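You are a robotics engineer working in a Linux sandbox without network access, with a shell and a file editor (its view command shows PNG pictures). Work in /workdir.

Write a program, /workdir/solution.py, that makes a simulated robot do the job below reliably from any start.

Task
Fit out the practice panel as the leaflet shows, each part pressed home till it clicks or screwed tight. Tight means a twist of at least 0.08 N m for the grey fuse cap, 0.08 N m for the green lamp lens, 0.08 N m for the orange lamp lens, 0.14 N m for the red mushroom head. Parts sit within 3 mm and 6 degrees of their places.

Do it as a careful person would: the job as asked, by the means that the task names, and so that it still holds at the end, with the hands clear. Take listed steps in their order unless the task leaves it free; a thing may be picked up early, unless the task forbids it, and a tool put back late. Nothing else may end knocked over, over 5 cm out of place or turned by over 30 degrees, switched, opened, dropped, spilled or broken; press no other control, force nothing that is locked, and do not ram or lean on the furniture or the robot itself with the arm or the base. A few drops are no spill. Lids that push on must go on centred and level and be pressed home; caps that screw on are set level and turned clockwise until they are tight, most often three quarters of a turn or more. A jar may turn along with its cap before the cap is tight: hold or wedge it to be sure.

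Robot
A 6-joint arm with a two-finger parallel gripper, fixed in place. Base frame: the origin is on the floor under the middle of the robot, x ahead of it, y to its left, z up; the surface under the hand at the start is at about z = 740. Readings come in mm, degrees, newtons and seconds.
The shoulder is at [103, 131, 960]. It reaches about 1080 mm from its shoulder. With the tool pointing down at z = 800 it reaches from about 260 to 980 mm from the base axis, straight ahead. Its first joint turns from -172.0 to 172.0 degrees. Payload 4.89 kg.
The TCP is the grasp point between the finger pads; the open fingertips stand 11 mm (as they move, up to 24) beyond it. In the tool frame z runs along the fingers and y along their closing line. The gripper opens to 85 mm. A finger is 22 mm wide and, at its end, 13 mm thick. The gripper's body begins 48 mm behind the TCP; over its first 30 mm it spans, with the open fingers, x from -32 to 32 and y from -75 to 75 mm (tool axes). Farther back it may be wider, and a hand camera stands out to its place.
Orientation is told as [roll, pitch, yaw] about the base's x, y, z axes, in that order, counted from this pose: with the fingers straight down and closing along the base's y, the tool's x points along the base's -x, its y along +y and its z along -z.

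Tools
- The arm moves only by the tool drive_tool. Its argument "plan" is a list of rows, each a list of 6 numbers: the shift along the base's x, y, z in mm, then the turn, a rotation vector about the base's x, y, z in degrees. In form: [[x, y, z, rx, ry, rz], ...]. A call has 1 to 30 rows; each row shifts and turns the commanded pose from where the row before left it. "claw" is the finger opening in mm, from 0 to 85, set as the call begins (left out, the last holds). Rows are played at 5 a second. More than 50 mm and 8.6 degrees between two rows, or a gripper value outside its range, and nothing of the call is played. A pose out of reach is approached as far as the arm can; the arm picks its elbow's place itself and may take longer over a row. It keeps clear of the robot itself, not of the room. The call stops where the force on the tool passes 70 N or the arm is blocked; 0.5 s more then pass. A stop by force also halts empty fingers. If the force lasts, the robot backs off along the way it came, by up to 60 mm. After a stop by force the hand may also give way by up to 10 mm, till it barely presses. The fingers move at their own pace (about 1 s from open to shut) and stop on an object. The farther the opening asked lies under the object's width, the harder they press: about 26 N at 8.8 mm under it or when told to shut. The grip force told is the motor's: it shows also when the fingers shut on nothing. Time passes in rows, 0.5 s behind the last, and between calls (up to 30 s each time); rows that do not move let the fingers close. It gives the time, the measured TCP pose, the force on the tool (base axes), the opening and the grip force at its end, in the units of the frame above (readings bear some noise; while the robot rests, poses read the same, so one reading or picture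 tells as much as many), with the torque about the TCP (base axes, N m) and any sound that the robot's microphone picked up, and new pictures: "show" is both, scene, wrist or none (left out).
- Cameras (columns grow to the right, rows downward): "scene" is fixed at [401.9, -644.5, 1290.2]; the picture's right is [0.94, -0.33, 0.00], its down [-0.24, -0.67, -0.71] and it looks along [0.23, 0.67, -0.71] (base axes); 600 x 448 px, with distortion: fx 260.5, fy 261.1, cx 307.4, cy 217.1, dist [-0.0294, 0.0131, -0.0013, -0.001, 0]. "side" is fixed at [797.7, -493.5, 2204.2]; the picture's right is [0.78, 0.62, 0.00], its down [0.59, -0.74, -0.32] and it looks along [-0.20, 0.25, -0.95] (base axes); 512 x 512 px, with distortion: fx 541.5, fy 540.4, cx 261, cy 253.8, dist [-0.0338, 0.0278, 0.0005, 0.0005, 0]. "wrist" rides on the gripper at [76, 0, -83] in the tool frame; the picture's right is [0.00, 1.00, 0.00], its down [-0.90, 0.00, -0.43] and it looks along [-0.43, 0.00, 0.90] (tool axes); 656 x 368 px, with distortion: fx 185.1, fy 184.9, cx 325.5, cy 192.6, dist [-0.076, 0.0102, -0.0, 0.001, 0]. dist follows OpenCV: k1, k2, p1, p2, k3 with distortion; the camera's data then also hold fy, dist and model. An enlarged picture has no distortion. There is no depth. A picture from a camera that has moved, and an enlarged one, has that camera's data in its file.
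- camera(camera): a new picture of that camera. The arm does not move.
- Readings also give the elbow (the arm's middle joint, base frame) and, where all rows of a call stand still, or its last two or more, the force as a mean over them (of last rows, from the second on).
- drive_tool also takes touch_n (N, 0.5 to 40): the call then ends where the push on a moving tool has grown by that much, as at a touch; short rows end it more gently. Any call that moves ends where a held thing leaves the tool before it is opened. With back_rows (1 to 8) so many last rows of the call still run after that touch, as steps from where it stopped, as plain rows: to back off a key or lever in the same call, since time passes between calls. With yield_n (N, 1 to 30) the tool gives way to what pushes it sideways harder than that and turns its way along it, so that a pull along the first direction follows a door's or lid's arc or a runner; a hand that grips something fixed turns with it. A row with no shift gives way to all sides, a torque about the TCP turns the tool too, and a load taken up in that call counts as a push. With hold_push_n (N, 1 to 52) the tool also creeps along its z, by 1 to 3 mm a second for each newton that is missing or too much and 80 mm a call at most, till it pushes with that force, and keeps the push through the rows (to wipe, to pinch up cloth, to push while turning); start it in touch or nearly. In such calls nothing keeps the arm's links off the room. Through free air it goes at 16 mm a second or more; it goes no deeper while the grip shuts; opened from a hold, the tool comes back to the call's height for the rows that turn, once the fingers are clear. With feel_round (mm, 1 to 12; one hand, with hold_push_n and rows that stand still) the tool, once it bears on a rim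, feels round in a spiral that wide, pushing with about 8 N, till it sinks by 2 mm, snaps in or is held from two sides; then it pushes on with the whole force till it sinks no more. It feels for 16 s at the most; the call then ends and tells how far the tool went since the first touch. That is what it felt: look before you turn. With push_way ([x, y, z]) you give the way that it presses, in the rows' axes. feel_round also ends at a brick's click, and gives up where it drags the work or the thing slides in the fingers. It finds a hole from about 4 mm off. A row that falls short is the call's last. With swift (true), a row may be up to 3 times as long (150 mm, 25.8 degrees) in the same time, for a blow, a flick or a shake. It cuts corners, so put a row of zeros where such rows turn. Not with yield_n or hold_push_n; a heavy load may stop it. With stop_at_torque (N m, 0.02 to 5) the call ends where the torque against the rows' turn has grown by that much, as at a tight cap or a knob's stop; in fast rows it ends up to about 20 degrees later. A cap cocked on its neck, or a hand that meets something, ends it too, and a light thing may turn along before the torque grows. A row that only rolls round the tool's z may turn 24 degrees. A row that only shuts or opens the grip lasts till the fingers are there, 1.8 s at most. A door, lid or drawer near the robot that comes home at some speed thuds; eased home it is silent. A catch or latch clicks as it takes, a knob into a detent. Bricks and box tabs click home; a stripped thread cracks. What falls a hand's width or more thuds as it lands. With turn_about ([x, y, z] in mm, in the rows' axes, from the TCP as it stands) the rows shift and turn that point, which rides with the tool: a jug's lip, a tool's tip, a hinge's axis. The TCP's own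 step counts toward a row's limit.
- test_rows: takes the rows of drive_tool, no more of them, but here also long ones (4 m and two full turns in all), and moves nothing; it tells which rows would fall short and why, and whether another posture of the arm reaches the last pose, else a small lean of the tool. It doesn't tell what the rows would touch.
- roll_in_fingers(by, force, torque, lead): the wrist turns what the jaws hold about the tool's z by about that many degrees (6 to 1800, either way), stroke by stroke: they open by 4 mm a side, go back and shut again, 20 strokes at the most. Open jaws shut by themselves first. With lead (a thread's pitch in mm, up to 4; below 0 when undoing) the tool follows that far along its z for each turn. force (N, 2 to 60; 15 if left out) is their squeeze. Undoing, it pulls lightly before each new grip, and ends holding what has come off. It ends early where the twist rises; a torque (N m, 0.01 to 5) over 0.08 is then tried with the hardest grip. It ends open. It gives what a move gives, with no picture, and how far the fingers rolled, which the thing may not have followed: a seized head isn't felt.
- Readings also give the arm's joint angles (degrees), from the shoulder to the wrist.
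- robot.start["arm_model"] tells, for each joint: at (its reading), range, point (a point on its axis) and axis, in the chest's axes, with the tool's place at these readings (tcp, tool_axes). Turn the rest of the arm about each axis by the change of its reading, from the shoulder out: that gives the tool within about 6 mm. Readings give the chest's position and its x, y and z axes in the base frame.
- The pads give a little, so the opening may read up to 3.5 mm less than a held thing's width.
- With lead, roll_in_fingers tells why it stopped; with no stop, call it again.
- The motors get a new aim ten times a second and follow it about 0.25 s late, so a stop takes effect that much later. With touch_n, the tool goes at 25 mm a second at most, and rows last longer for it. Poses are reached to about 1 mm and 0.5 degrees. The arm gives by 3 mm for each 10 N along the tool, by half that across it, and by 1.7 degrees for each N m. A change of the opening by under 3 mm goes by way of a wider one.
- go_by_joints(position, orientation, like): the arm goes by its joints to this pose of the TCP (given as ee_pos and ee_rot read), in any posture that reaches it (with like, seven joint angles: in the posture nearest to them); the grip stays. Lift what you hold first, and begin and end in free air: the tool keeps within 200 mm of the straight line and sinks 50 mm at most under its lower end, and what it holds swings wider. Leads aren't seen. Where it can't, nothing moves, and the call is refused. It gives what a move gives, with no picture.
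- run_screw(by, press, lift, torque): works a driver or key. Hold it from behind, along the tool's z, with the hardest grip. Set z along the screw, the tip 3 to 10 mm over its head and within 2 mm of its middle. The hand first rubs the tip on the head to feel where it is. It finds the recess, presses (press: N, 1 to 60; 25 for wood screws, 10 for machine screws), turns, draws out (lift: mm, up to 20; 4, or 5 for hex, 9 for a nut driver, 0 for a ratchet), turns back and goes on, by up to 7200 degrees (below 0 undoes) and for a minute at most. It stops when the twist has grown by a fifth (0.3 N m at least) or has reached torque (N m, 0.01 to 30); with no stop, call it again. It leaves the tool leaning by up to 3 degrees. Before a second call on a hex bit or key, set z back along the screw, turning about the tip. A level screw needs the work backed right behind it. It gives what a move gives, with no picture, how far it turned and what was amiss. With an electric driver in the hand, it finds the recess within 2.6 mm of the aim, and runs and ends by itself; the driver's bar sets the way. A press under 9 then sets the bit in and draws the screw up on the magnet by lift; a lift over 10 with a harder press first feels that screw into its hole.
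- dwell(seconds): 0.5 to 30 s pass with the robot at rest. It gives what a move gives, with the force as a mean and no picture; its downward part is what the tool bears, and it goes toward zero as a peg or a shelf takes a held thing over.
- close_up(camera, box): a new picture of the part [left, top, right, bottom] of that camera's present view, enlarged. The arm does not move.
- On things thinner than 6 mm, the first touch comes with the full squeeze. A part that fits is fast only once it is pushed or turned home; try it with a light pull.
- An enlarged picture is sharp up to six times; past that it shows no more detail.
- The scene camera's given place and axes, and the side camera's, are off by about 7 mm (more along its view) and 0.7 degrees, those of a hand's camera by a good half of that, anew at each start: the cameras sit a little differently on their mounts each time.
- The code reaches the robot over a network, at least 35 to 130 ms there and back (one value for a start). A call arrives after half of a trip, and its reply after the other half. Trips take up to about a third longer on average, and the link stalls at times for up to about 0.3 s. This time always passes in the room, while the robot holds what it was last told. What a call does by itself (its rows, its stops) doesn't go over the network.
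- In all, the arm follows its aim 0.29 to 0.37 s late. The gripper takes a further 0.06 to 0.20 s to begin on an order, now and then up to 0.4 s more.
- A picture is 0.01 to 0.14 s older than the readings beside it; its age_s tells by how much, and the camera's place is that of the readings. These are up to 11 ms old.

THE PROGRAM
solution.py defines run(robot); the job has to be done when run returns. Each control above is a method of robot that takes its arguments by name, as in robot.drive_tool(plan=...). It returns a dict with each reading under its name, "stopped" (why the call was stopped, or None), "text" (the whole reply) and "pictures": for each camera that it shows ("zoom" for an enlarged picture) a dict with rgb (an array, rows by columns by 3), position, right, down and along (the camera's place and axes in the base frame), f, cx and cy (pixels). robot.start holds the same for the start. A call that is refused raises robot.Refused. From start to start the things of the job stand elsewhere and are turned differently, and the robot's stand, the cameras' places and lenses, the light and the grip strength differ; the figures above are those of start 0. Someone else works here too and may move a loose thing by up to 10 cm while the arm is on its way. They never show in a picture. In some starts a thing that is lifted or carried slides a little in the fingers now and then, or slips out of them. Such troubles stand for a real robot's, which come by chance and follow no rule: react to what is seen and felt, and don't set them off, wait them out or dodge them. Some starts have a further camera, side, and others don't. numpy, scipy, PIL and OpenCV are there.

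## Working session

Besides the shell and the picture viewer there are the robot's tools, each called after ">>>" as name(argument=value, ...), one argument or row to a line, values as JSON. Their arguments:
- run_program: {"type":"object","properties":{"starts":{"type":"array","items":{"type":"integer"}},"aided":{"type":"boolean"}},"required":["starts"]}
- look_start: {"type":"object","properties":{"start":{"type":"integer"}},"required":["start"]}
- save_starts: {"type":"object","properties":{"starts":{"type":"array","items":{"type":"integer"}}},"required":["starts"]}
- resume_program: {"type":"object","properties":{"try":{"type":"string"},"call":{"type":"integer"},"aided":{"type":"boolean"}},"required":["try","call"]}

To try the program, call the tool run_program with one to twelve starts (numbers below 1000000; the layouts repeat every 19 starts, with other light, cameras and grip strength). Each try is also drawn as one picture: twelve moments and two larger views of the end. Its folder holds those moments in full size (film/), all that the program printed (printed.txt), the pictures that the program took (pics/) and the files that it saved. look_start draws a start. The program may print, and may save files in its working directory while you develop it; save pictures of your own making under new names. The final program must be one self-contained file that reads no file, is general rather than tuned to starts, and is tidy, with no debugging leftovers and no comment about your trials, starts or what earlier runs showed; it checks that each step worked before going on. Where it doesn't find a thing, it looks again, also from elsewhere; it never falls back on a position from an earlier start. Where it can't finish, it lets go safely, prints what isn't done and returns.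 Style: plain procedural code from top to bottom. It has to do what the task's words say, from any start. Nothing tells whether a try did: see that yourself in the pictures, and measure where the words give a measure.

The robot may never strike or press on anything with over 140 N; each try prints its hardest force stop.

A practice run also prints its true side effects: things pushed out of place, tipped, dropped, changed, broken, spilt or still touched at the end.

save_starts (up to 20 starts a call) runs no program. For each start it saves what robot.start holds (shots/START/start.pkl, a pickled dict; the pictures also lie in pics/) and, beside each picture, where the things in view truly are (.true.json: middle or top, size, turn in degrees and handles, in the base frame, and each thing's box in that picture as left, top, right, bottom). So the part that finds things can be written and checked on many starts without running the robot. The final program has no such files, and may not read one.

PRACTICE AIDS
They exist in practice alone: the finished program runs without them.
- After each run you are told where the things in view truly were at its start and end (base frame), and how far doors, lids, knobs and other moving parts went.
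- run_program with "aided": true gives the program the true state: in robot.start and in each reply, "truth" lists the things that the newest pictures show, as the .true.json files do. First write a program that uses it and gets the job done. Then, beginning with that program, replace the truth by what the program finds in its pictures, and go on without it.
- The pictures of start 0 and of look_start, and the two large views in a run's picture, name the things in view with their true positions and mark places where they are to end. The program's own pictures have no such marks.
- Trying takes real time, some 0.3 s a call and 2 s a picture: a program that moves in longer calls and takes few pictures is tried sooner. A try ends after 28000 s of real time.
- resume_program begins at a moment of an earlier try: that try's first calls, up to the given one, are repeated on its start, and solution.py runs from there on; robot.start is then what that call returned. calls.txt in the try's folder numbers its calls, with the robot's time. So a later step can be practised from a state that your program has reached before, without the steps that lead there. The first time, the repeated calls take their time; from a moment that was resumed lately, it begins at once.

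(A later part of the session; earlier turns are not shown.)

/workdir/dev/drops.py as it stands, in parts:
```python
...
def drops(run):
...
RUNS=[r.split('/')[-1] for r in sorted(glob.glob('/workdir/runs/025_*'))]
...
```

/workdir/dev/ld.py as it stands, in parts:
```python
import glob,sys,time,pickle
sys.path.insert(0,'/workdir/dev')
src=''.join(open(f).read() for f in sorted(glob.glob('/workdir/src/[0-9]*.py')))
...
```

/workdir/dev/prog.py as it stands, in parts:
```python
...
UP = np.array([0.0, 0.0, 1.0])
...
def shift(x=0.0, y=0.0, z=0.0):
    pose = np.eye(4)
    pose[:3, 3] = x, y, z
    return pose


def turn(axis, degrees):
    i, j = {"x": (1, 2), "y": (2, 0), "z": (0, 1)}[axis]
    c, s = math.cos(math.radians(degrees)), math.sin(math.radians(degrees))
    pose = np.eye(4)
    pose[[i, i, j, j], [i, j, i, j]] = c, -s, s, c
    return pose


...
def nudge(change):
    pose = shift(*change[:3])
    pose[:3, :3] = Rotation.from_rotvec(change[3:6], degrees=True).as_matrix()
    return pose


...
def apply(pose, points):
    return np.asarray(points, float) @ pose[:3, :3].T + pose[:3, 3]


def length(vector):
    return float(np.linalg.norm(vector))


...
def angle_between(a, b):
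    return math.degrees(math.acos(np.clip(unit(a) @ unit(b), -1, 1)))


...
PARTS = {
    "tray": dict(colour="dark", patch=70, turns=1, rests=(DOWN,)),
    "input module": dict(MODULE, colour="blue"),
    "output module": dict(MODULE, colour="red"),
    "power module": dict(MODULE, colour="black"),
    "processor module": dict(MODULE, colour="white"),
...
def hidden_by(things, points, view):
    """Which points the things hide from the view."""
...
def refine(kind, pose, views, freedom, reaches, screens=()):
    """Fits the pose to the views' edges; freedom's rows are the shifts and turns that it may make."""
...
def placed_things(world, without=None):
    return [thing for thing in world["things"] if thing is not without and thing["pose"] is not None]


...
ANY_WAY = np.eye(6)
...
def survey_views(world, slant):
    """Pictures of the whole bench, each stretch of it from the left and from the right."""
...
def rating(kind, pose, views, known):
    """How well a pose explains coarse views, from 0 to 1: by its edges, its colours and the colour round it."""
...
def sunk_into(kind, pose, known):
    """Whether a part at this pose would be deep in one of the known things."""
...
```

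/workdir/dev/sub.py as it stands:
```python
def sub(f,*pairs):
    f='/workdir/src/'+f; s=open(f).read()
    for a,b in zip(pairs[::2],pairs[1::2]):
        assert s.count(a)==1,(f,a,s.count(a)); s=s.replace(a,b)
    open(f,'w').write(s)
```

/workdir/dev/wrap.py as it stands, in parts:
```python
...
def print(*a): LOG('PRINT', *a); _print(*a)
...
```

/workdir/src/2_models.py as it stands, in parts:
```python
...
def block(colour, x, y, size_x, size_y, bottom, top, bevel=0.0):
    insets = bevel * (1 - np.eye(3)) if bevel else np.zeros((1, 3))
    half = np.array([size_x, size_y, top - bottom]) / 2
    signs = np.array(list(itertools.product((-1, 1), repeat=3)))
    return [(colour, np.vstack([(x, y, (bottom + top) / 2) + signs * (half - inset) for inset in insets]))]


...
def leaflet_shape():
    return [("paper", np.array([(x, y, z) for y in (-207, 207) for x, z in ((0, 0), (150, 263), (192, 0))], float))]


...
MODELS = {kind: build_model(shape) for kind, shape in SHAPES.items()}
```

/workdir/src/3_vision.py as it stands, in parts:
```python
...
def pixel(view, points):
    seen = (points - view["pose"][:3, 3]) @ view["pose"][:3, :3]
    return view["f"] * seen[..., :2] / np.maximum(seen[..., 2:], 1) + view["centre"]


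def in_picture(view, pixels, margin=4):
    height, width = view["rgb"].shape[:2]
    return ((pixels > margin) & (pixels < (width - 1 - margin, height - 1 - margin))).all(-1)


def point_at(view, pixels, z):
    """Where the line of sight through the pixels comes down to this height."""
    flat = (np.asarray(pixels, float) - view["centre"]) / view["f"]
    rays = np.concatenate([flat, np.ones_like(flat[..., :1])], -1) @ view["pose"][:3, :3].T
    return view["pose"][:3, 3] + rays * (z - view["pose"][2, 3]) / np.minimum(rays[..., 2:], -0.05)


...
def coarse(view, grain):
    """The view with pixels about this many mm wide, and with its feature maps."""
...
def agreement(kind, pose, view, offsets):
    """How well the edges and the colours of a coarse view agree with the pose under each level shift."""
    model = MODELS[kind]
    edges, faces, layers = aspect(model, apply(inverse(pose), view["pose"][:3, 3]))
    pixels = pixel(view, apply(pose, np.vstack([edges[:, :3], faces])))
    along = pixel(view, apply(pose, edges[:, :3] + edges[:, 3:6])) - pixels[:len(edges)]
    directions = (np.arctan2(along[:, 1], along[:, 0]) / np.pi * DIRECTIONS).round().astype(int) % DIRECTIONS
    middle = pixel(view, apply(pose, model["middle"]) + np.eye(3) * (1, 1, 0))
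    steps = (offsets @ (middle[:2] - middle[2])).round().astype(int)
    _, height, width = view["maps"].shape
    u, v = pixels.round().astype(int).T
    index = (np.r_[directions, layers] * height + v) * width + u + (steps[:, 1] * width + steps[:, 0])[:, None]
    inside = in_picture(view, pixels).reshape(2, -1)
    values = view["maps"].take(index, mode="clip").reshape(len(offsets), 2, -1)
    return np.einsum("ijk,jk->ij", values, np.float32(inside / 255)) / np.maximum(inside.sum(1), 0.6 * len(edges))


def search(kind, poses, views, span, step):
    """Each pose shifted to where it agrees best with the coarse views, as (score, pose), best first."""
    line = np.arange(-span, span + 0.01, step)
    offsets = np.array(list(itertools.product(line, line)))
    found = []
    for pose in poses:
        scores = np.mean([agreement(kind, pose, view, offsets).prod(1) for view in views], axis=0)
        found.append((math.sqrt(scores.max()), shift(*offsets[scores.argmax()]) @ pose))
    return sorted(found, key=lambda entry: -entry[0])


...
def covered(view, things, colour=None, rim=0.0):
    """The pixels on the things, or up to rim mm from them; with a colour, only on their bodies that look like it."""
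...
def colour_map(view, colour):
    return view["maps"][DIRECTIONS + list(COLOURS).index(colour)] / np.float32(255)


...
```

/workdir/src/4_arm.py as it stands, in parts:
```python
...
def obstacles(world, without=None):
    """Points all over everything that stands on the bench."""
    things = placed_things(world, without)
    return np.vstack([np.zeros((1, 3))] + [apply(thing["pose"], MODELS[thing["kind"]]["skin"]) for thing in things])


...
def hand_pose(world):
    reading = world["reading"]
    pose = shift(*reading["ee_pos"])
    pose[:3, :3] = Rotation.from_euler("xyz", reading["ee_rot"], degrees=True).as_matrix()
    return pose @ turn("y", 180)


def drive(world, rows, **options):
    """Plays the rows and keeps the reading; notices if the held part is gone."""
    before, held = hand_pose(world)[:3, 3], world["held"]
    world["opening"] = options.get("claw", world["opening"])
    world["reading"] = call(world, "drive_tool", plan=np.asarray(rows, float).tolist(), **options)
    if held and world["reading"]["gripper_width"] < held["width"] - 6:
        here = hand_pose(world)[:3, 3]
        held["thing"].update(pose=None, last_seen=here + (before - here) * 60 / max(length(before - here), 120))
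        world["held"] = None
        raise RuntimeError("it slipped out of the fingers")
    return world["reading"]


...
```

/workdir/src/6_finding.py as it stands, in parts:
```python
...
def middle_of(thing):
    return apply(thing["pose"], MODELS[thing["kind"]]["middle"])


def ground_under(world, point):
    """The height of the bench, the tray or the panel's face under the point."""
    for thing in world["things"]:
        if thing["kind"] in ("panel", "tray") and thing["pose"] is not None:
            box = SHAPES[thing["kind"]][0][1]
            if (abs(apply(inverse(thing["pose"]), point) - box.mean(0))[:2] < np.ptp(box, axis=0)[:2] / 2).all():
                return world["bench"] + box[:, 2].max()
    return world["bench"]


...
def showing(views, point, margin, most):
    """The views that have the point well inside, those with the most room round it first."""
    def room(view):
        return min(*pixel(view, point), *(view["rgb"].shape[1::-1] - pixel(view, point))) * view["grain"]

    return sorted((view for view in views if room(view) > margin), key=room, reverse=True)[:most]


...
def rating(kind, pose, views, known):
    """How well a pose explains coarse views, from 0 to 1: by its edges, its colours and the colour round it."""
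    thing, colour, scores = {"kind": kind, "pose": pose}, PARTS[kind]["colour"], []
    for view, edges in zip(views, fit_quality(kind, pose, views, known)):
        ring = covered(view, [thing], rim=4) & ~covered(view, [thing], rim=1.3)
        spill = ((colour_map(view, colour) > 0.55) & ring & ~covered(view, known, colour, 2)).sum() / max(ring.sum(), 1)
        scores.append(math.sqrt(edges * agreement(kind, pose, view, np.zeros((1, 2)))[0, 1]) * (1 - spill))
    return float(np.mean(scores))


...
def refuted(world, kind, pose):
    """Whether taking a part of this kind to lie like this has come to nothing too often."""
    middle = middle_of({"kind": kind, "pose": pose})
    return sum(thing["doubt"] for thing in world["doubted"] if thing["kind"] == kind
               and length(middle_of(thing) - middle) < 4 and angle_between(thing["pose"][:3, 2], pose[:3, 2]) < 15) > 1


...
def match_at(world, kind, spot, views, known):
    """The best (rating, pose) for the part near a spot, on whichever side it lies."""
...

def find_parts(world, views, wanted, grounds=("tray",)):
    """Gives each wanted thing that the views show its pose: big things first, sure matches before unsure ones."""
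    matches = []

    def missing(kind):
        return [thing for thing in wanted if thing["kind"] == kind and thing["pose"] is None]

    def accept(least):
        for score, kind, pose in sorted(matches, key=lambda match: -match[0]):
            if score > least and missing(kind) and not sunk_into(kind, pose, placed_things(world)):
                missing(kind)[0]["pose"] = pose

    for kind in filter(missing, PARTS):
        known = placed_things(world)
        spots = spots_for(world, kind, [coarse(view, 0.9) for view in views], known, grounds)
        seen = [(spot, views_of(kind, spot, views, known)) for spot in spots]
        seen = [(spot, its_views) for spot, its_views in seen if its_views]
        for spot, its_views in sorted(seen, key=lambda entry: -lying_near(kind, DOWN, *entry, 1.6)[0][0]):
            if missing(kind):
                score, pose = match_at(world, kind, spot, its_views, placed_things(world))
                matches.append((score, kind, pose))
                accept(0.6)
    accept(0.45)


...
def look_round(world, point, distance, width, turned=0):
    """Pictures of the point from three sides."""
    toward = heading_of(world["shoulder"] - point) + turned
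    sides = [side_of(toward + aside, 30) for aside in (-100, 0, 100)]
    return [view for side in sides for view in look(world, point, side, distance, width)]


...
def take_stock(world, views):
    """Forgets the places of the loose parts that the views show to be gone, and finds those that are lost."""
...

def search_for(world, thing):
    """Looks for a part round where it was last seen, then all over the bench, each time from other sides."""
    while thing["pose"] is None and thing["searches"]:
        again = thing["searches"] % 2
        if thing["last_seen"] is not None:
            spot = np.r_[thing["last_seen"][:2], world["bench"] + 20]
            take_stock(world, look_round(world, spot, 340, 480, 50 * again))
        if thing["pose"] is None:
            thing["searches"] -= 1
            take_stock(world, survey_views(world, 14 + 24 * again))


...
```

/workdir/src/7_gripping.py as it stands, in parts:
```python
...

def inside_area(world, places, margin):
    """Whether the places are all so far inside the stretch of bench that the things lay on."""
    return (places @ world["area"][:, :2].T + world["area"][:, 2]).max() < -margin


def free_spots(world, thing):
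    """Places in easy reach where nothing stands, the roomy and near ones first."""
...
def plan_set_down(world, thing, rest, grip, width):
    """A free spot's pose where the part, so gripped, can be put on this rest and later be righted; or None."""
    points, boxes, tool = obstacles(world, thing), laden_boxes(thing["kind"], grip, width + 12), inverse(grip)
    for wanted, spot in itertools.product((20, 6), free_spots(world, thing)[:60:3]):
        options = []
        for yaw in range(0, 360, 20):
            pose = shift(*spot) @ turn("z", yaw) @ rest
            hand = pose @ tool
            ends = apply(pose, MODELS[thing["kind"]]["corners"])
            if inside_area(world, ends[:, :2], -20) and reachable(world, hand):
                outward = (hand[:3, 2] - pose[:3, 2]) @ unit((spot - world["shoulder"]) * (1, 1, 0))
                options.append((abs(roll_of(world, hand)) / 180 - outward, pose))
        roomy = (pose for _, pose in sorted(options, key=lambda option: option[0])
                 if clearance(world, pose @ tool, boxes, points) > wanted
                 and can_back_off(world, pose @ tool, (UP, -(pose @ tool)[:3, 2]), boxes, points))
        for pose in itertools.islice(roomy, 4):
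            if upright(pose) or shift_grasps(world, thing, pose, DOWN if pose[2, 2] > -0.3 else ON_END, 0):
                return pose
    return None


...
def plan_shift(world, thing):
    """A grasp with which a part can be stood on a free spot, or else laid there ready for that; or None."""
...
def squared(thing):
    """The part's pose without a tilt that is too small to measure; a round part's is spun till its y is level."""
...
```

View /workdir/pics/falsefuse.png

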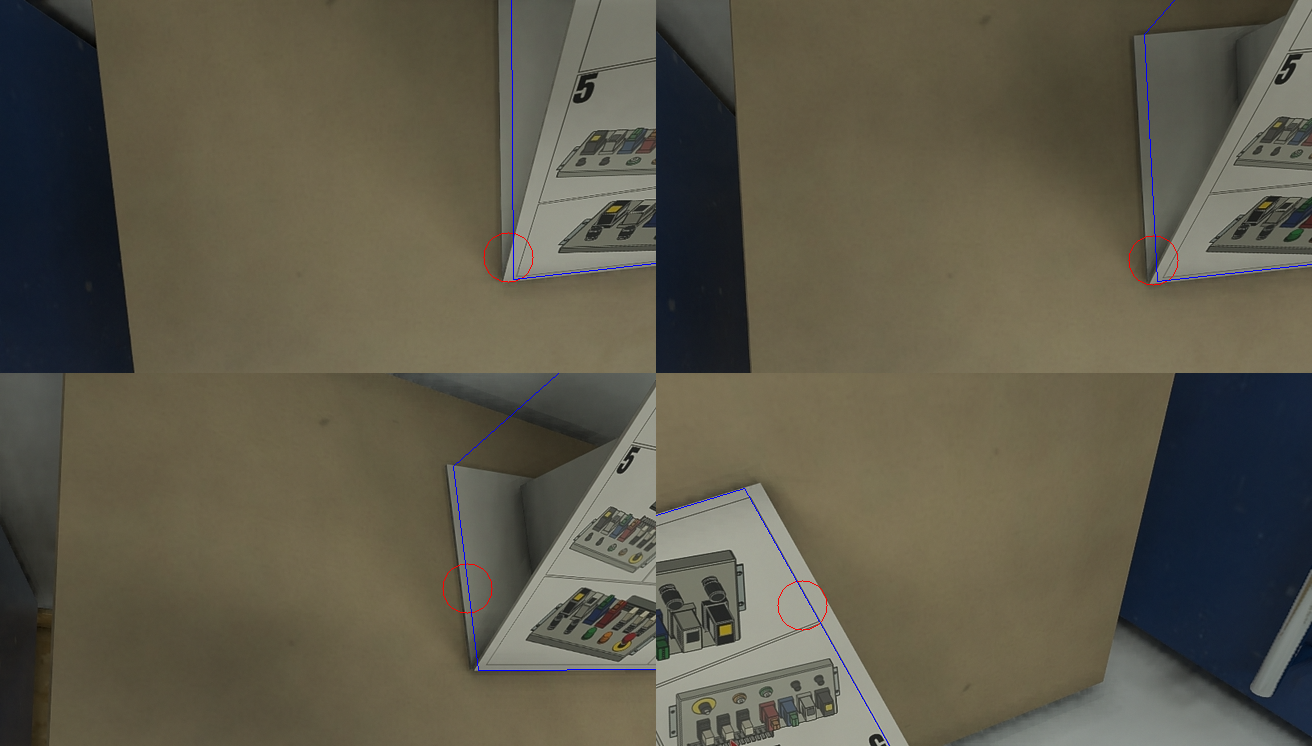

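```bash
cd /workdir; cat > /tmp/e.py <<'E'
import sys; sys.path.insert(0,'/workdir/dev')
from sub import sub
sub('2_models.py','''    return [("paper", np.array([(x, y, z) for y in (-207, 207) for x, z in ((0, 0), (150, 263), (192, 0))], float))]
''','''    corners = np.array([(x, y, z) for y in (-207, 207) for x, z in ((0, 0), (150, 263), (192, 0))], float)
    return [("paper", corners), ("unseen", corners * (1, 1.05, 1))]
''')
sub('3_vision.py','under each level shift','under each shift',
'np.eye(3) * (1, 1, 0))','np.eye(4, 3))','(middle[:2] - middle[2])','(middle[:3] - middle[3])',
'def search(kind, poses, views, span, step):','def search(kind, poses, views, span, step, rise=0):',
'''    """Each pose shifted to where it agrees best with the coarse views, as (score, pose), best first."""
    line = np.arange(-span, span + 0.01, step)
    offsets = np.array(list(itertools.product(line, line)))
''','''    """Each pose shifted, up to span level and rise upright, to where it agrees best, as (score, pose), best first."""
    line = np.arange(-span, span + 0.01, step)
    offsets = np.array(list(itertools.product(line, line, np.arange(-rise, rise + 0.01, step))))
''')
sub('6_finding.py','np.zeros((1, 2))','np.zeros((1, 3))')
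E
python3 /tmp/e.py; cat > dev/t19.py <<'E'
from drops import *
def odd_spots(world, kind, views, known, most=6):
    model=MODELS[kind]
    names,counts=np.unique(model['colours'],return_counts=True)
    centre=np.mean([point_at(v,np.array(v['rgb'].shape[1::-1])/2,world['bench']+20) for v in views],axis=0)
    line=np.arange(-200,201,5.)
    grid=np.array(list(itertools.product(line,line,np.arange(10,110,5.))))+(*centre[:2],world['bench'])
    votes=[]
    for view in views:
        view=coarse(view,0.9)
        odd=np.max([colour_map(view,n)*~covered(view,known,n,1.5) for n,c in zip(names,counts) if c>0.08*counts.sum()],axis=0)
        odd=cv2.GaussianBlur(odd,(0,0),np.sort(model['size'])[0]/3/view['grain'])
        px=pixel(view,grid); u,v=px.round().astype(int).T
        votes.append(np.where(in_picture(view,px),odd.take(v*odd.shape[1]+u,mode='clip'),0.15))
    score=np.prod(np.array(votes)+0.03,axis=0)**(1/len(votes)); spots=[]
    for _ in range(most):
        i=score.argmax(); spots.append((score[i],grid[i])); score[np.linalg.norm(grid-grid[i],axis=1)<length(model['size'])/2]=0
    return spots
if __name__=='__main__':
  for r in RUNS:
    for name,kind,w,thing,views,c in drops(r):
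        if not c or c[0]['centre'][2]<700: continue
        thing['pose']=None; t0=time.time(); T=np.array(c[0]['centre'])
        sp=odd_spots(w,kind,views,placed_things(w),8); d=[length(p-T) for _,p in sp]; k=int(np.argmin(d))
        print(name,kind,T,c[0]['tilt'],'seen',len(showing(views,T,8,3)),'rank',k,'d',round(d[k]),sp[k][1]-T,round(sp[k][0],2),round(sp[0][0],2),round(time.time()-t0,1),flush=True)
E
export OMP_NUM_THREADS=1; timeout 570 python3 dev/t19.py | cut -c1-200
```

```text
025_start11:0 power module [774. -86. 812.] 28 seen 3 rank 2 d 25 [ 8.43 15.56 18.14] 0.32 0.47 0.6
025_start11:1 processor module [575. -14. 769.] 180 seen 2 rank 0 d 14 [ 1.39  8.59 11.14] 0.85 0.85 0.6
025_start11:2 green terminal block [749.  56. 834.] 90 seen 3 rank 0 d 1 [ 0.25 -0.5   1.14] 0.89 0.89 0.6
025_start11:3 orange terminal block [675.  41. 782.] 90 seen 3 rank 0 d 3 [ 0.35  2.26 -1.86] 0.89 0.89 0.6
025_start11:4 relay [804. 197. 784.] 90 seen 3 rank 1 d 13 [-5.59  1.29 11.14] 0.58 0.66 0.6
025_start11:5 relay [ 814. -337.  766.] 0 seen 3 rank 1 d 13 [  6.    -3.62 -10.86] 0.66 0.78 0.6
025_start11:6 relay [ 867. -137.  754.] 90 seen 3 rank 6 d 287 [-273.7    85.42   16.14] 0.49 0.69 0.6
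025_start11:7 fuse [777.   5. 775.] 90 seen 3 rank 0 d 179 [-178.33   17.64   -4.86] 0.6 0.6 0.7
025_start11:8 fuse [ 853. -301.  761.] 90 seen 3 rank 0 d 4 [-0.04  4.22 -0.86] 0.86 0.86 0.6
025_start11:10 fuse cap [728. 143. 787.] 65 seen 3 rank 0 d 8 [-6.4   3.83 -1.86] 0.82 0.82 0.6
025_start11:11 mushroom head [ 811. -302.  765.] 139 seen 3 rank 0 d 3 [ 2.55 -0.86  0.14] 0.72 0.72 0.6
025_start11:12 orange lens [685. -70. 781.] 180 seen 3 rank 0 d 6 [-1.8   1.83 -5.86] 0.52 0.52 0.7
025_start11:13 green lens [ 711. -306.  755.] 90 seen 3 rank 0 d 2 [-0.41 -1.5   0.14] 0.75 0.75 0.6
025_start15:1 green terminal block [ 568. -207.  755.] 90 seen 2 rank 0 d 6 [-3.09  0.44  5.17] 0.52 0.52 0.6
025_start15:2 orange terminal block [462.  -5. 748.] 90 seen 3 rank 0 d 2 [0.27 0.46 2.17] 0.82 0.82 0.6
025_start15:3 relay [572. 228. 784.] 90 seen 3 rank 0 d 15 [ -1.53  -6.34 -13.83] 0.6 0.6 0.7
025_start15:4 relay [664. -40. 798.] 131 seen 3 rank 1 d 14 [  0.89  -5.69 -12.83] 0.34 0.35 0.7
025_start15:5 relay [ 747. -160.  750.] 90 seen 3 rank 0 d 11 [ 2.08 -2.76 10.17] 0.75 0.75 0.7
025_start15:7 mushroom head [622. 144. 848.] 0 seen 3 rank 0 d 5 [ 0.98  4.33 -2.83] 0.71 0.71 0.7
025_start15:8 orange lens [626.  64. 785.] 90 seen 3 rank 0 d 6 [-0.18  2.7   5.17] 0.69 0.69 0.7
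025_start3:0 power module [639. 384. 811.] 63 seen 3 rank 2 d 32 [ 0.99 12.43 29.44] 0.33 0.48 0.6
025_start3:1 input module [511. 339. 794.] 90 seen 3 rank 0 d 2 [0.13 0.9  1.44] 0.88 0.88 0.7
025_start3:2 output module [549. 455. 822.] 25 seen 3 rank 0 d 18 [  4.24  -5.54 -16.56] 0.87 0.87 0.6
025_start3:3 green terminal block [808. 291. 754.] 90 seen 3 rank 0 d 3 [-0.69 -1.96  1.44] 0.89 0.89 0.6
025_start3:4 orange terminal block [760. 328. 758.] 0 seen 3 rank 0 d 6 [-3.72 -3.71 -2.56] 0.58 0.58 0.6
025_start3:5 relay [583. 369. 802.] 90 seen 3 rank 3 d 13 [ 0.72 -0.12 13.44] 0.37 0.73 0.7
025_start3:6 fuse [349. 521. 775.] 90 seen 3 rank 5 d 123 [ -15.18 -119.73   25.44] 0.2 0.25 0.6
025_start3:7 fuse [487. 399. 775.] 90 seen 3 rank 1 d 145 [ 51.62 134.61  15.44] 0.31 0.36 0.6
025_start3:9 fuse cap [853.   3. 753.] 90 seen 1 rank 6 d 333 [-205.62  258.77   42.44] 0.29 0.36 0.6
025_start3:10 mushroom head [406. 450. 787.] 60 seen 3 rank 0 d 4 [-2.64  2.34 -1.56] 0.82 0.82 0.6
025_start3:11 orange lens [598. 559. 755.] 90 seen 1 rank 3 d 11 [-8.06  7.96  0.44] 0.25 0.27 0.6
025_start3:12 green lens [261. 612. 755.] 90 seen 3 rank 0 d 2 [-1.62 -0.38  0.44] 0.76 0.76 0.7
025_start8:0 power module [581. -43. 806.] 71 seen 3 rank 0 d 22 [ -7.08   2.5  -20.68] 0.8 0.8 0.7
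025_start8:1 processor module [609. 129. 812.] 90 seen 0 rank 0 d 221 [-132.89 -174.04   28.32] 0.22 0.22 0.7
025_start8:2 input module [653. -79. 806.] 74 seen 3 rank 0 d 7 [3.95 4.13 4.32] 0.88 0.88 0.7
025_start8:3 green terminal block [ 737. -287.  763.] 84 seen 3 rank 0 d 2 [ 0.74 -0.23  2.32] 0.88 0.88 0.6
025_start8:4 orange terminal block [ 665. -274.  758.] 0 seen 3 rank 0 d 3 [ 0.38  0.47 -2.68] 0.68 0.68 0.7
025_start8:5 relay [832.  -5. 754.] 90 seen 0 rank 6 d 107 [-100.91  -34.13   -3.68] 0.31 0.39 0.7
025_start8:6 relay [661.  15. 784.] 90 seen 3 rank 7 d 14 [ 1.92  7.84 11.32] 0.42 0.6 0.7
025_start8:7 fuse [ 576. -137.  789.] 0 seen 3 rank 0 d 124 [106.2  -39.77  51.32] 0.53 0.53 0.7
025_start8:8 fuse [604.   6. 783.] 61 seen 3 rank 7 d 168 [-106.17  114.41   62.32] 0.29 0.3 0.7
025_start8:9 fuse cap [564. 226. 784.] 180 seen 3 rank 1 d 5 [ 3.68 -2.59  1.32] 0.71 0.79 0.7
025_start8:10 fuse cap [564. 226. 784.] 180 seen 0 rank 2 d 91 [ 34.68 -79.34 -28.68] 0.55 0.6 0.6
025_start8:11 mushroom head [550.  95. 787.] 60 seen 3 rank 0 d 3 [-0.07  0.19  3.32] 0.75 0.75 0.7
025_start8:12 orange lens [452. 165. 751.] 0 seen 3 rank 0 d 3 [ 2.19 -1.61 -0.68] 0.66 0.66 0.7
025_start8:13 green lens [ 668. -294.  763.] 159 seen 3 rank 0 d 9 [-3.31  1.94 -7.68] 0.57 0.57 0.7
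```

```bash
cd /workdir; cat > dev/t20.py <<'E'
from t19 import *
def tumbles(kind, step=22.5):
    turns, middle = PARTS[kind]["turns"], MODELS[kind]["middle"]
    return [turn("z", heading) @ turn("y", slant) @ turn("z", spin) @ shift(*-middle)
            for slant in np.arange(0, 181, step) for spin in np.arange(0, 360 / turns if turns else 1, step)
            for heading in np.linspace(0, 360, math.ceil(359 * math.sin(math.radians(slant)) / step + 0.01), endpoint=False)]
def match_anyhow(world, kind, spot, views, known):
    size, middle = length(MODELS[kind]["size"]), MODELS[kind]["middle"]
    size=min(size,110)
    poses = [shift(*spot) @ pose for pose in tumbles(kind)]
    for grain, steps, keep, wobble in ((size / 36, 5, 24, 9), (size / 54, 2, 8, 4), (size / 72, 1, 4, 0)):
        found = search(kind, poses, [coarse(view, grain) for view in views], 2 * grain * steps, 2 * grain, 2 * grain * steps)
        best = list(itertools.islice((pose for _, pose in found if not sunk_into(kind, pose, known)), keep))
        poses = [pose @ shift(*middle) @ nudge((0, 0, 0, *change)) @ shift(*-middle) for pose in best
                 for change in itertools.product((-wobble, 0, wobble), repeat=3)]
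    rough, fine = [coarse(view, 0.9) for view in views], [coarse(view, 0.6) for view in views]
    poses = [refine(kind, refine(kind, pose, rough, ANY_WAY, (3,),known), fine, ANY_WAY, (3, 2), known) for pose in best]
    return max(((rating(kind, pose, fine, known), pose) for pose in poses), key=lambda e: e[0], default=(0, None))
if __name__=='__main__':
  for r in sys.argv[1:]:
    for name,kind,w,thing,views,c in drops(r):
        if not c or c[0]['centre'][2]<700: continue
        thing['pose']=None; t0=time.time(); T=np.array(c[0]['centre']); known=placed_things(w)
        sp=odd_spots(w,kind,views,known,8); d=[length(p-T) for _,p in sp]; k=int(np.argmin(d))
        if d[k]>40: continue
        out=[]
        for j in (k,0 if k else 1):
            vs=showing(views,sp[j][1],8,3)
            q,p=match_anyhow(w,kind,sp[j][1],vs,known) if vs else (0,None)
            out.append((round(q,2),None if p is None else (apply(p,MODELS[kind]['middle'])-T).round(),None if p is None else round(angle_between(p[:3,2],UP))))
        print(name,kind,c[0]['tilt'],'rank',k,*out[0],'| other',*out[1],round(time.time()-t0,1),flush=True)
E
export OMP_NUM_THREADS=1; (timeout 570 python3 dev/t20.py 025_start11 025_start15 > /tmp/a.txt 2>&1 & sleep 3; timeout 565 python3 dev/t20.py 025_start3 025_start8 > /tmp/b.txt 2>&1; wait); cat /tmp/a.txt /tmp/b.txt | cut -c1-200
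```

```text
025_start11:0 power module 28 rank 2 0.65 [ 0.  0. -0.] 28 | other 0 None None 47.7
025_start11:1 processor module 180 rank 0 0.43 [ 1. -0.  3.] 122 | other 0.43 [ 1. -0.  3.] 123 33.8
025_start11:2 green terminal block 90 rank 0 0.81 [-0.  0.  1.] 91 | other 0.45 [-1.  7. -7.] 86 23.7
025_start11:3 orange terminal block 90 rank 0 0.78 [-0. -0.  0.] 90 | other 0.78 [-0. -0. -0.] 90 23.1
025_start11:4 relay 90 rank 1 0.67 [ 0. -0.  0.] 90 | other 0.67 [ 0. -0.  0.] 91 24.4
025_start11:5 relay 0 rank 1 0.71 [ 0. -0.  0.] 2 | other 0.71 [ 0. -0.  0.] 2 23.5
025_start11:8 fuse 90 rank 0 0.81 [ 0.  0. -0.] 89 | other 0.82 [ 0.  0. -0.] 90 11.5
025_start11:10 fuse cap 65 rank 0 0.31 [ 0. -0.  0.] 64 | other 0.23 [ 4.  2. -3.] 70 12.4
025_start11:11 mushroom head 139 rank 0 0.72 [ 3. -4. -5.] 41 | other 0.63 [-1. -1.  3.] 151 13.1
025_start11:12 orange lens 180 rank 0 0.63 [-0.  0. -0.] 180 | other 0.63 [-0.  0. -0.] 180 12.7
025_start11:13 green lens 90 rank 0 0.8 [ 0. -0.  0.] 92 | other 0.61 [-1.  0.  3.] 17 10.5
025_start15:1 green terminal block 90 rank 0 0.82 [-1.  0.  1.] 90 | other 0.52 [ 2.  9. 10.] 89 13.2
025_start15:2 orange terminal block 90 rank 0 0.63 [ 0. -0.  3.] 146 | other 0.57 [-1. -0.  8.] 78 21.6
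025_start15:3 relay 90 rank 0 0.6 [ 0.  0. -0.] 90 | other 0.3 [-117. -132.   -6.] 153 24.2
025_start15:4 relay 131 rank 1 0.56 [-5. -4.  0.] 136 | other 0.19 [-169.   46.  -28.] 143 21.7
025_start15:5 relay 90 rank 0 0.46 [-0. -0.  0.] 90 | other 0.4 [-4. -2. 16.] 22 22.5
025_start15:7 mushroom head 0 rank 0 0.86 [ 0. -1.  0.] 0 | other 0 None None 6.8
025_start15:8 orange lens 90 rank 0 0.75 [ 0. -0. -0.] 91 | other 0.75 [ 0. -0. -0.] 91 11.0
025_start3:0 power module 63 rank 2 0.57 [-0. -0. -0.] 63 | other 0.57 [-0. -0. -0.] 63 51.5
025_start3:1 input module 90 rank 0 0.71 [-1. -0.  0.] 90 | other 0 None None 43.3
025_start3:2 output module 25 rank 0 0.71 [-0.  0.  0.] 25 | other 0.71 [-0.  0.  0.] 25 45.4
025_start3:3 green terminal block 90 rank 0 0.78 [ 1. -0.  0.] 89 | other 0.78 [ 1. -0.  1.] 87 23.9
025_start3:4 orange terminal block 0 rank 0 0.68 [-0.  0.  1.] 1 | other 0.57 [ 0. -0.  7.] 179 22.8
025_start3:5 relay 90 rank 3 0.53 [-3.  3.  3.] 160 | other 0.42 [-118.   38.  -20.] 100 23.9
025_start3:10 mushroom head 60 rank 0 0.81 [-0. -0.  0.] 60 | other 0 None None 9.2
025_start3:11 orange lens 90 rank 3 0.79 [-8.  1.  9.] 39 | other 0 None None 3.6
025_start3:12 green lens 90 rank 0 0.79 [ 0.  0. -0.] 89 | other 0.58 [ 1. -1.  6.] 11 10.8
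025_start8:0 power module 71 rank 0 0.61 [-0.  0. -0.] 70 | other 0.61 [-0.  0. -0.] 70 39.3
025_start8:2 input module 74 rank 0 0.7 [-1.  0.  1.] 74 | other 0.44 [ 7. -0. -5.] 82 41.3
025_start8:3 green terminal block 84 rank 0 0.82 [-0. -1.  0.] 83 | other 0.58 [-1. -0.  6.] 70 21.4
025_start8:4 orange terminal block 0 rank 0 0.72 [ 0. -0.  1.] 1 | other 0.62 [ 0. -0.  8.] 179 22.2
025_start8:6 relay 90 rank 7 0.63 [ 7.  1. -0.] 90 | other 0.61 [ 2.  0. -0.] 93 25.7
025_start8:9 fuse cap 180 rank 1 0.57 [-0. -0. -0.] 180 | other 0 None None 8.3
025_start8:11 mushroom head 60 rank 0 0.79 [-0.  0.  1.] 60 | other 0.52 [ 2.  1. -5.] 11 8.8
025_start8:12 orange lens 0 rank 0 0.75 [ 0. -0.  1.] 0 | other 0.75 [ 0. -0.  1.] 0 9.8
025_start8:13 green lens 159 rank 0 0.71 [-1.  0. -0.] 158 | other 0.71 [-1.  0. -0.] 158 10.2
```

```bash
cd /workdir; cat > /tmp/e.py <<'E'
import sys; sys.path.insert(0,'/workdir/dev')
from sub import sub
sub('4_arm.py','''        here = hand_pose(world)[:3, 3]
        held["thing"].update(pose=None, last_seen=here + (before - here) * 60 / max(length(before - here), 120))
''','''        held["thing"].update(pose=None, last_seen=(before + hand_pose(world)[:3, 3]) / 2)
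''')
sub('6_finding.py','''def find_parts(world''','''def every_way_up(kind):
    """Poses of the part, its middle at the origin, that are spread evenly over all the ways it can be turned."""
    step, turns = 22.5, PARTS[kind]["turns"]
    return [turn("z", heading) @ turn("y", slant) @ turn("z", spin) @ shift(*-MODELS[kind]["middle"])
            for slant in np.arange(0, 181, step) for spin in np.arange(0, 360 / turns if turns else 1, step)
            for heading in np.arange(0, 359, step / max(math.sin(math.radians(slant)), 0.01))]


def match_leaning(world, kind, spot, views, known):
    """The best (rating, pose) for the part with its middle near a spot, however it leans on other things."""
    size, middle = min(length(MODELS[kind]["size"]), 110), MODELS[kind]["middle"]
    groups = [[shift(*spot) @ pose] for pose in every_way_up(kind)]
    for grain, steps, keep, wobble in ((size / 36, 5, 32, 9), (size / 54, 2, 12, 4), (size / 72, 1, 6, 0)):
        rough, span = [coarse(view, grain) for view in views], 2 * grain * steps
        found = sorted((search(kind, group, rough, span, 2 * grain, span)[0] for group in groups), key=lambda f: -f[0])
        free = (pose for _, pose in found if not sunk_into(kind, pose, known) and not refuted(world, kind, pose))
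        best = list(itertools.islice(free, keep))
        groups = [[pose @ shift(*middle) @ nudge((0, 0, 0, *change)) @ shift(*-middle)
                   for change in itertools.product((-wobble, 0, wobble), repeat=3)] for pose in best]
    rough, fine = [coarse(view, 0.9) for view in views], [coarse(view, 0.6) for view in views]
    best = [refine(kind, refine(kind, pose, rough, ANY_WAY, (3,), known), fine, ANY_WAY, (3, 2), known) for pose in best]
    fits = [(0.92 * rating(kind, pose, fine, known), pose) for pose in best]
    return max(fits, key=lambda entry: entry[0], default=(0.0, None))


def odd_spots(world, kind, views):
    """Up to six places over the bench where the views agree on unexplained colours of the part, the likeliest first."""
    model, known, points = MODELS[kind], placed_things(world), obstacles(world)[1:, :2]
    ranges = [np.arange(low - 30, high + 30, 6) for low, high in zip(points.min(0), points.max(0))]
    grid = np.stack(np.meshgrid(*ranges, world["bench"] + np.arange(10, 110, 6)), -1).reshape(-1, 3)
    grid = grid[inside_area(world, grid[:, :2], -30)]
    colours = [name for name in set(model["colours"]) if np.mean(model["colours"] == name) > 0.08]
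    total, count, spots = np.full(len(grid), -0.7), np.zeros(len(grid)), []
    for view in (coarse(view, 0.9) for view in views):
        odd = np.max([colour_map(view, name) * ~covered(view, known, name, 1.5) for name in colours], axis=0)
        odd = cv2.GaussianBlur(odd, (0, 0), model["size"].min() / 3 / view["grain"])
        inside = in_picture(view, pixel(view, grid))
        u, v = pixel(view, grid[inside]).round().astype(int).T
        total[inside] += np.log(odd[v, u] + 0.03)
        count += inside
    votes = np.exp(total / count.clip(1)) * (count > 1)
    while len(spots) < 6 and votes.max() > 0.2:
        spots.append(grid[votes.argmax()])
        votes[np.linalg.norm(grid - spots[-1], axis=1) < min(length(model["size"]) / 2, 60)] = 0
    return spots


def find_parts(world''',
'''def search_for(world, thing):''','''def look_closely(world, thing, spot):
    """Gives the part the pose in which close views show it near the spot, or None if they show that it isn't there."""
    kind, known, size = thing["kind"], placed_things(world, thing), length(MODELS[thing["kind"]]["size"])
    views = look_round(world, spot, 200 + size / 2, 110 + size)
    views = [view for view in views if not hidden_by(known, spot[None], view)[0]]
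    if len(views) > 1:
        fits = [match_at(world, kind, np.r_[spot[:2], ground_under(world, spot)], views, known)]
        if np.linalg.norm(obstacles(world, thing) - spot, axis=1).min() < size / 2 + 5:
            fits.append(match_leaning(world, kind, spot, views, known))
        score, pose = max(fits, key=lambda entry: entry[0])
        thing["pose"] = pose if score > 0.42 else None


def seek(world, thing, views, checked):
    """Looks closely wherever the views hint at the part, leaving out the places that have been checked."""
    take_stock(world, views)
    if thing["pose"] is not None:
        look_closely(world, thing, middle_of(thing))
    for spot in odd_spots(world, thing["kind"], views) if thing["pose"] is None else ():
        if thing["pose"] is None and all(length(spot - other) > 15 for other in checked):
            checked.append(spot)
            look_closely(world, thing, spot)


def search_for(world, thing):''',
'''    while thing["pose"] is None and thing["searches"]:
''','''    checked = []
    while thing["pose"] is None and thing["searches"]:
''',
'take_stock(world, look_round(world, spot, 340, 480, 50 * again))','seek(world, thing, look_round(world, spot, 340, 480, 50 * again), checked)',
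'take_stock(world, survey_views(world, 14 + 24 * again))','seek(world, thing, survey_views(world, 14 + 24 * again), checked)',
'''def ground_under(''','''def inside_area(world, places, margin):
    """Which of the places are so far inside the stretch of bench that the things lay on."""
    return (places @ world["area"][:, :2].T + world["area"][:, 2]).max(-1) < -margin


def ground_under(''')
sub('7_gripping.py','''def inside_area(world, places, margin):
    """Whether the places are all so far inside the stretch of bench that the things lay on."""
    return (places @ world["area"][:, :2].T + world["area"][:, 2]).max() < -margin


''','','inside_area(world, ends[:, :2], -20) and','inside_area(world, ends[:, :2], -20).all() and')
E
python3 /tmp/e.py; cat > dev/t20.py <<'E'
from drops import *
for r in sys.argv[1:]:
    for name,kind,w,thing,views,c in drops(r):
        if c and c[0]['centre'][2]<700: continue
        if c and c[0]['tilt'] in (0,180,90) and c[0]['foot_top_z'][0]<742 and 'terminal' not in kind and kind!='processor module': continue
        thing['pose']=None; t0=time.time(); T=np.array(c[0]['centre']) if c else np.array([542,143,800.]); known=placed_things(w)
        sp=odd_spots(w,kind,views); d=[length(p-T) for p in sp]; k=int(np.argmin(d)) if d else 0
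        if not d or d[k]>40 and c: print(name,kind,'no spot',len(sp)); continue
        vs=[v for v in showing(views,sp[k],8,3) if not hidden_by(known,sp[k][None],v)[0]]
        if not vs: print(name,kind,'hidden'); continue
        out=[]
        for q,p in (match_leaning(w,kind,sp[k],vs,known),match_at(w,kind,np.r_[sp[k][:2],ground_under(w,sp[k])],vs,known)):
            out.append((round(q,2),None if p is None else (apply(p,MODELS[kind]['middle'])-T).round(),None if p is None else round(angle_between(p[:3,2],UP))))
            if len(out)==1: thing['pose']=p
        g=None
        if thing['pose'] is not None:
            thing['pose']=squared(thing); g=plan_shift(w,thing)
        print(name,kind,c and c[0]['tilt'],'rank',k,'/',len(sp),len(vs),*out[0],'| rest',*out[1],'grasp',bool(g),round(time.time()-t0,1),flush=True)
E
export OMP_NUM_THREADS=1; (timeout 570 python3 dev/t20.py 025_start11 025_start15 > /tmp/a.txt 2>&1 & sleep 3; timeout 565 python3 dev/t20.py 025_start3 025_start8 > /tmp/b.txt 2>&1; wait); cat /tmp/a.txt /tmp/b.txt | cut -c1-200
```

```text
025_start11:0 power module 28 rank 2 / 3 3 0.6 [ 0.  0. -0.] 28 | rest 0.42 [-18.  39. -14.] 90 grasp True 34.4
025_start11:1 processor module 180 rank 0 / 6 3 0.51 [-0. -0. -0.] 180 | rest 0.53 [-0. -0. -0.] 180 grasp True 44.4
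025_start11:2 green terminal block 90 rank 0 / 6 3 0.75 [-0.  0.  1.] 91 | rest 0.0 None None grasp True 19.2
025_start11:3 orange terminal block 90 rank 0 / 6 3 0.71 [-0. -0.  0.] 90 | rest 0.51 [-0.  0. -3.] 90 grasp False 23.6
025_start11:4 relay 90 rank 0 / 6 3 0.61 [ 0. -0.  0.] 90 | rest 0.64 [ 0. -0.  0.] 90 grasp True 19.6
025_start11:5 relay 0 rank 0 / 6 3 0.65 [ 0. -0.  0.] 2 | rest 0.7 [-0. -0.  1.] 0 grasp True 20.8
025_start11:7 fuse no spot 6
025_start11:8 fuse 90 rank 0 / 6 3 0.75 [ 0.  0. -0.] 90 | rest 0.44 [  1.   5. -10.] 90 grasp True 20.8
025_start11:10 fuse cap 65 rank 0 / 6 3 0.31 [-16.   4.  -3.] 60 | rest 0.25 [-11.   3.  -3.] 0 grasp False 91.4
025_start11:11 mushroom head 139 rank 0 / 3 3 0.72 [0. 0. 1.] 139 | rest 0.63 [ 1. -2. -5.] 0 grasp True 15.7
025_start11:12 orange lens 180 rank 0 / 3 3 0.58 [-0.  0. -0.] 180 | rest 0.59 [-0.  0.  1.] 180 grasp True 23.2
025_start15:1 green terminal block 90 rank 0 / 2 2 0.76 [-1.  0.  1.] 90 | rest 0.77 [-1.  0.  0.] 90 grasp True 20.5
025_start15:2 orange terminal block 90 rank 0 / 6 2 0.59 [0. 1. 0.] 138 | rest 0.45 [3. 2. 4.] 180 grasp False 12.9
025_start15:3 relay hidden
025_start15:4 relay 131 rank 3 / 6 3 0.58 [ 0. -1. -0.] 130 | rest 0.47 [ 2. -3. -7.] 0 grasp False 19.8
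025_start15:6 duct cover hidden
025_start15:7 mushroom head 0 rank 0 / 1 3 0.8 [ 0. -1.  0.] 0 | rest 0.0 None None grasp True 17.7
025_start15:8 orange lens 90 rank 0 / 3 3 0.69 [ 0. -0. -0.] 91 | rest 0.69 [ 0. -0.  0.] 90 grasp True 35.6
025_start3:0 power module 63 rank 2 / 5 3 0.53 [-0. -0. -0.] 63 | rest 0.32 [-27.  27. -13.] 90 grasp True 31.3
025_start3:1 input module 90 rank 0 / 6 3 0.65 [-1. -0.  0.] 90 | rest 0.38 [ 0.  4. -9.] 90 grasp True 40.7
025_start3:2 output module 25 rank 0 / 6 3 0.66 [-0.  0.  0.] 25 | rest 0.31 [  1.   9. -20.] 0 grasp True 34.3
025_start3:3 green terminal block 90 rank 0 / 5 3 0.72 [ 1. -0.  0.] 89 | rest 0.73 [ 0. -0.  1.] 90 grasp True 20.6
025_start3:4 orange terminal block 0 rank 0 / 2 3 0.62 [-0.  0.  1.] 1 | rest 0.67 [-0. -0.  1.] 0 grasp True 27.7
025_start3:5 relay 90 rank 3 / 6 3 0.5 [-6.  9. -2.] 49 | rest 0.42 [ -1.  10. -11.] 180 grasp True 30.5
025_start3:6 fuse no spot 0
025_start3:7 fuse no spot 4
025_start3:10 mushroom head 60 rank 0 / 3 3 0.75 [-0. -0.  0.] 60 | rest 0.76 [-0. -0.  1.] 60 grasp True 73.8
025_start8:0 power module 71 rank 1 / 6 3 0.56 [-0.  0. -0.] 70 | rest 0.39 [-6.  5. -8.] 90 grasp True 29.6
025_start8:1 processor module no spot 0
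025_start8:2 input module 74 rank 0 / 6 3 0.64 [-1.  0.  1.] 73 | rest 0.29 [18. -1. -4.] 0 grasp True 31.0
025_start8:3 green terminal block 84 rank 0 / 6 3 0.75 [-0. -1.  0.] 83 | rest 0.5 [ 4. -3. -8.] 90 grasp True 23.2
025_start8:4 orange terminal block 0 rank 0 / 2 3 0.66 [ 0. -0.  1.] 1 | rest 0.72 [ 0. -0.  1.] 0 grasp True 23.9
025_start8:6 relay 90 rank 0 / 6 3 0.54 [8. 1. 1.] 97 | rest 0.58 [7. 0. 0.] 90 grasp False 29.3
025_start8:7 fuse no spot 6
025_start8:8 fuse no spot 2
025_start8:9 fuse cap 180 rank 1 / 6 3 0.52 [-0.  0. -0.] 180 | rest 0.52 [-0.  0.  0.] 180 grasp True 18.1
025_start8:10 fuse cap no spot 6
025_start8:11 mushroom head 60 rank 0 / 2 3 0.73 [-0.  0.  1.] 60 | rest 0.74 [-0.  0.  1.] 60 grasp True 112.2
025_start8:13 green lens 159 rank 0 / 3 3 0.65 [-1.  0. -0.] 158 | rest 0.47 [ 1. -3. -5.] 180 grasp True 16.4
```

```bash
cd /workdir; ls; ls dev; wc -l src/*.py; cat dev/mk.sh
```

```text
dev
keep
pics
runs
shots
solution.py
src
src_v19
src_v23
start0
ba0.py
base.py
dbg.py
dimfit.py
dropper.py
dropper2.py
dropper3.py
drops.py
f1.py
f2.py
f3.py
f4.py
f5.py
f6.py
f7.py
fix0.pkl
fix1.pkl
good_024.py
inhand.py
ld.py
mk.sh
mont.py
ortho0.py
prog.py
prog_loader.py
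raw.py
sub.py
t1.py
t10.py
t11.py
t12.py
t13.py
t14.py
t15.py
t16.py
t17.py
t18.py
t19.py
t2.py
t20.py
t3.py
t4.py
t5.py
t6.py
t7.py
t8.py
t9.py
truths.py
util.py
v.py
vis.py
wrap.py
   85 src/1_geometry.py
  232 src/2_models.py
  250 src/3_vision.py
  248 src/4_arm.py
  143 src/5_looking.py
  297 src/6_finding.py
  255 src/7_gripping.py
  122 src/8_fitting.py
  124 src/9_run.py
 1756 total
cd /workdir; cat src/[0-9]*.py > solution.py; [ "$1" = final ] || cat dev/wrap.py >> solution.py; python3 -m pyflakes solution.py 2>/dev/null | head; wc -l solution.py
```

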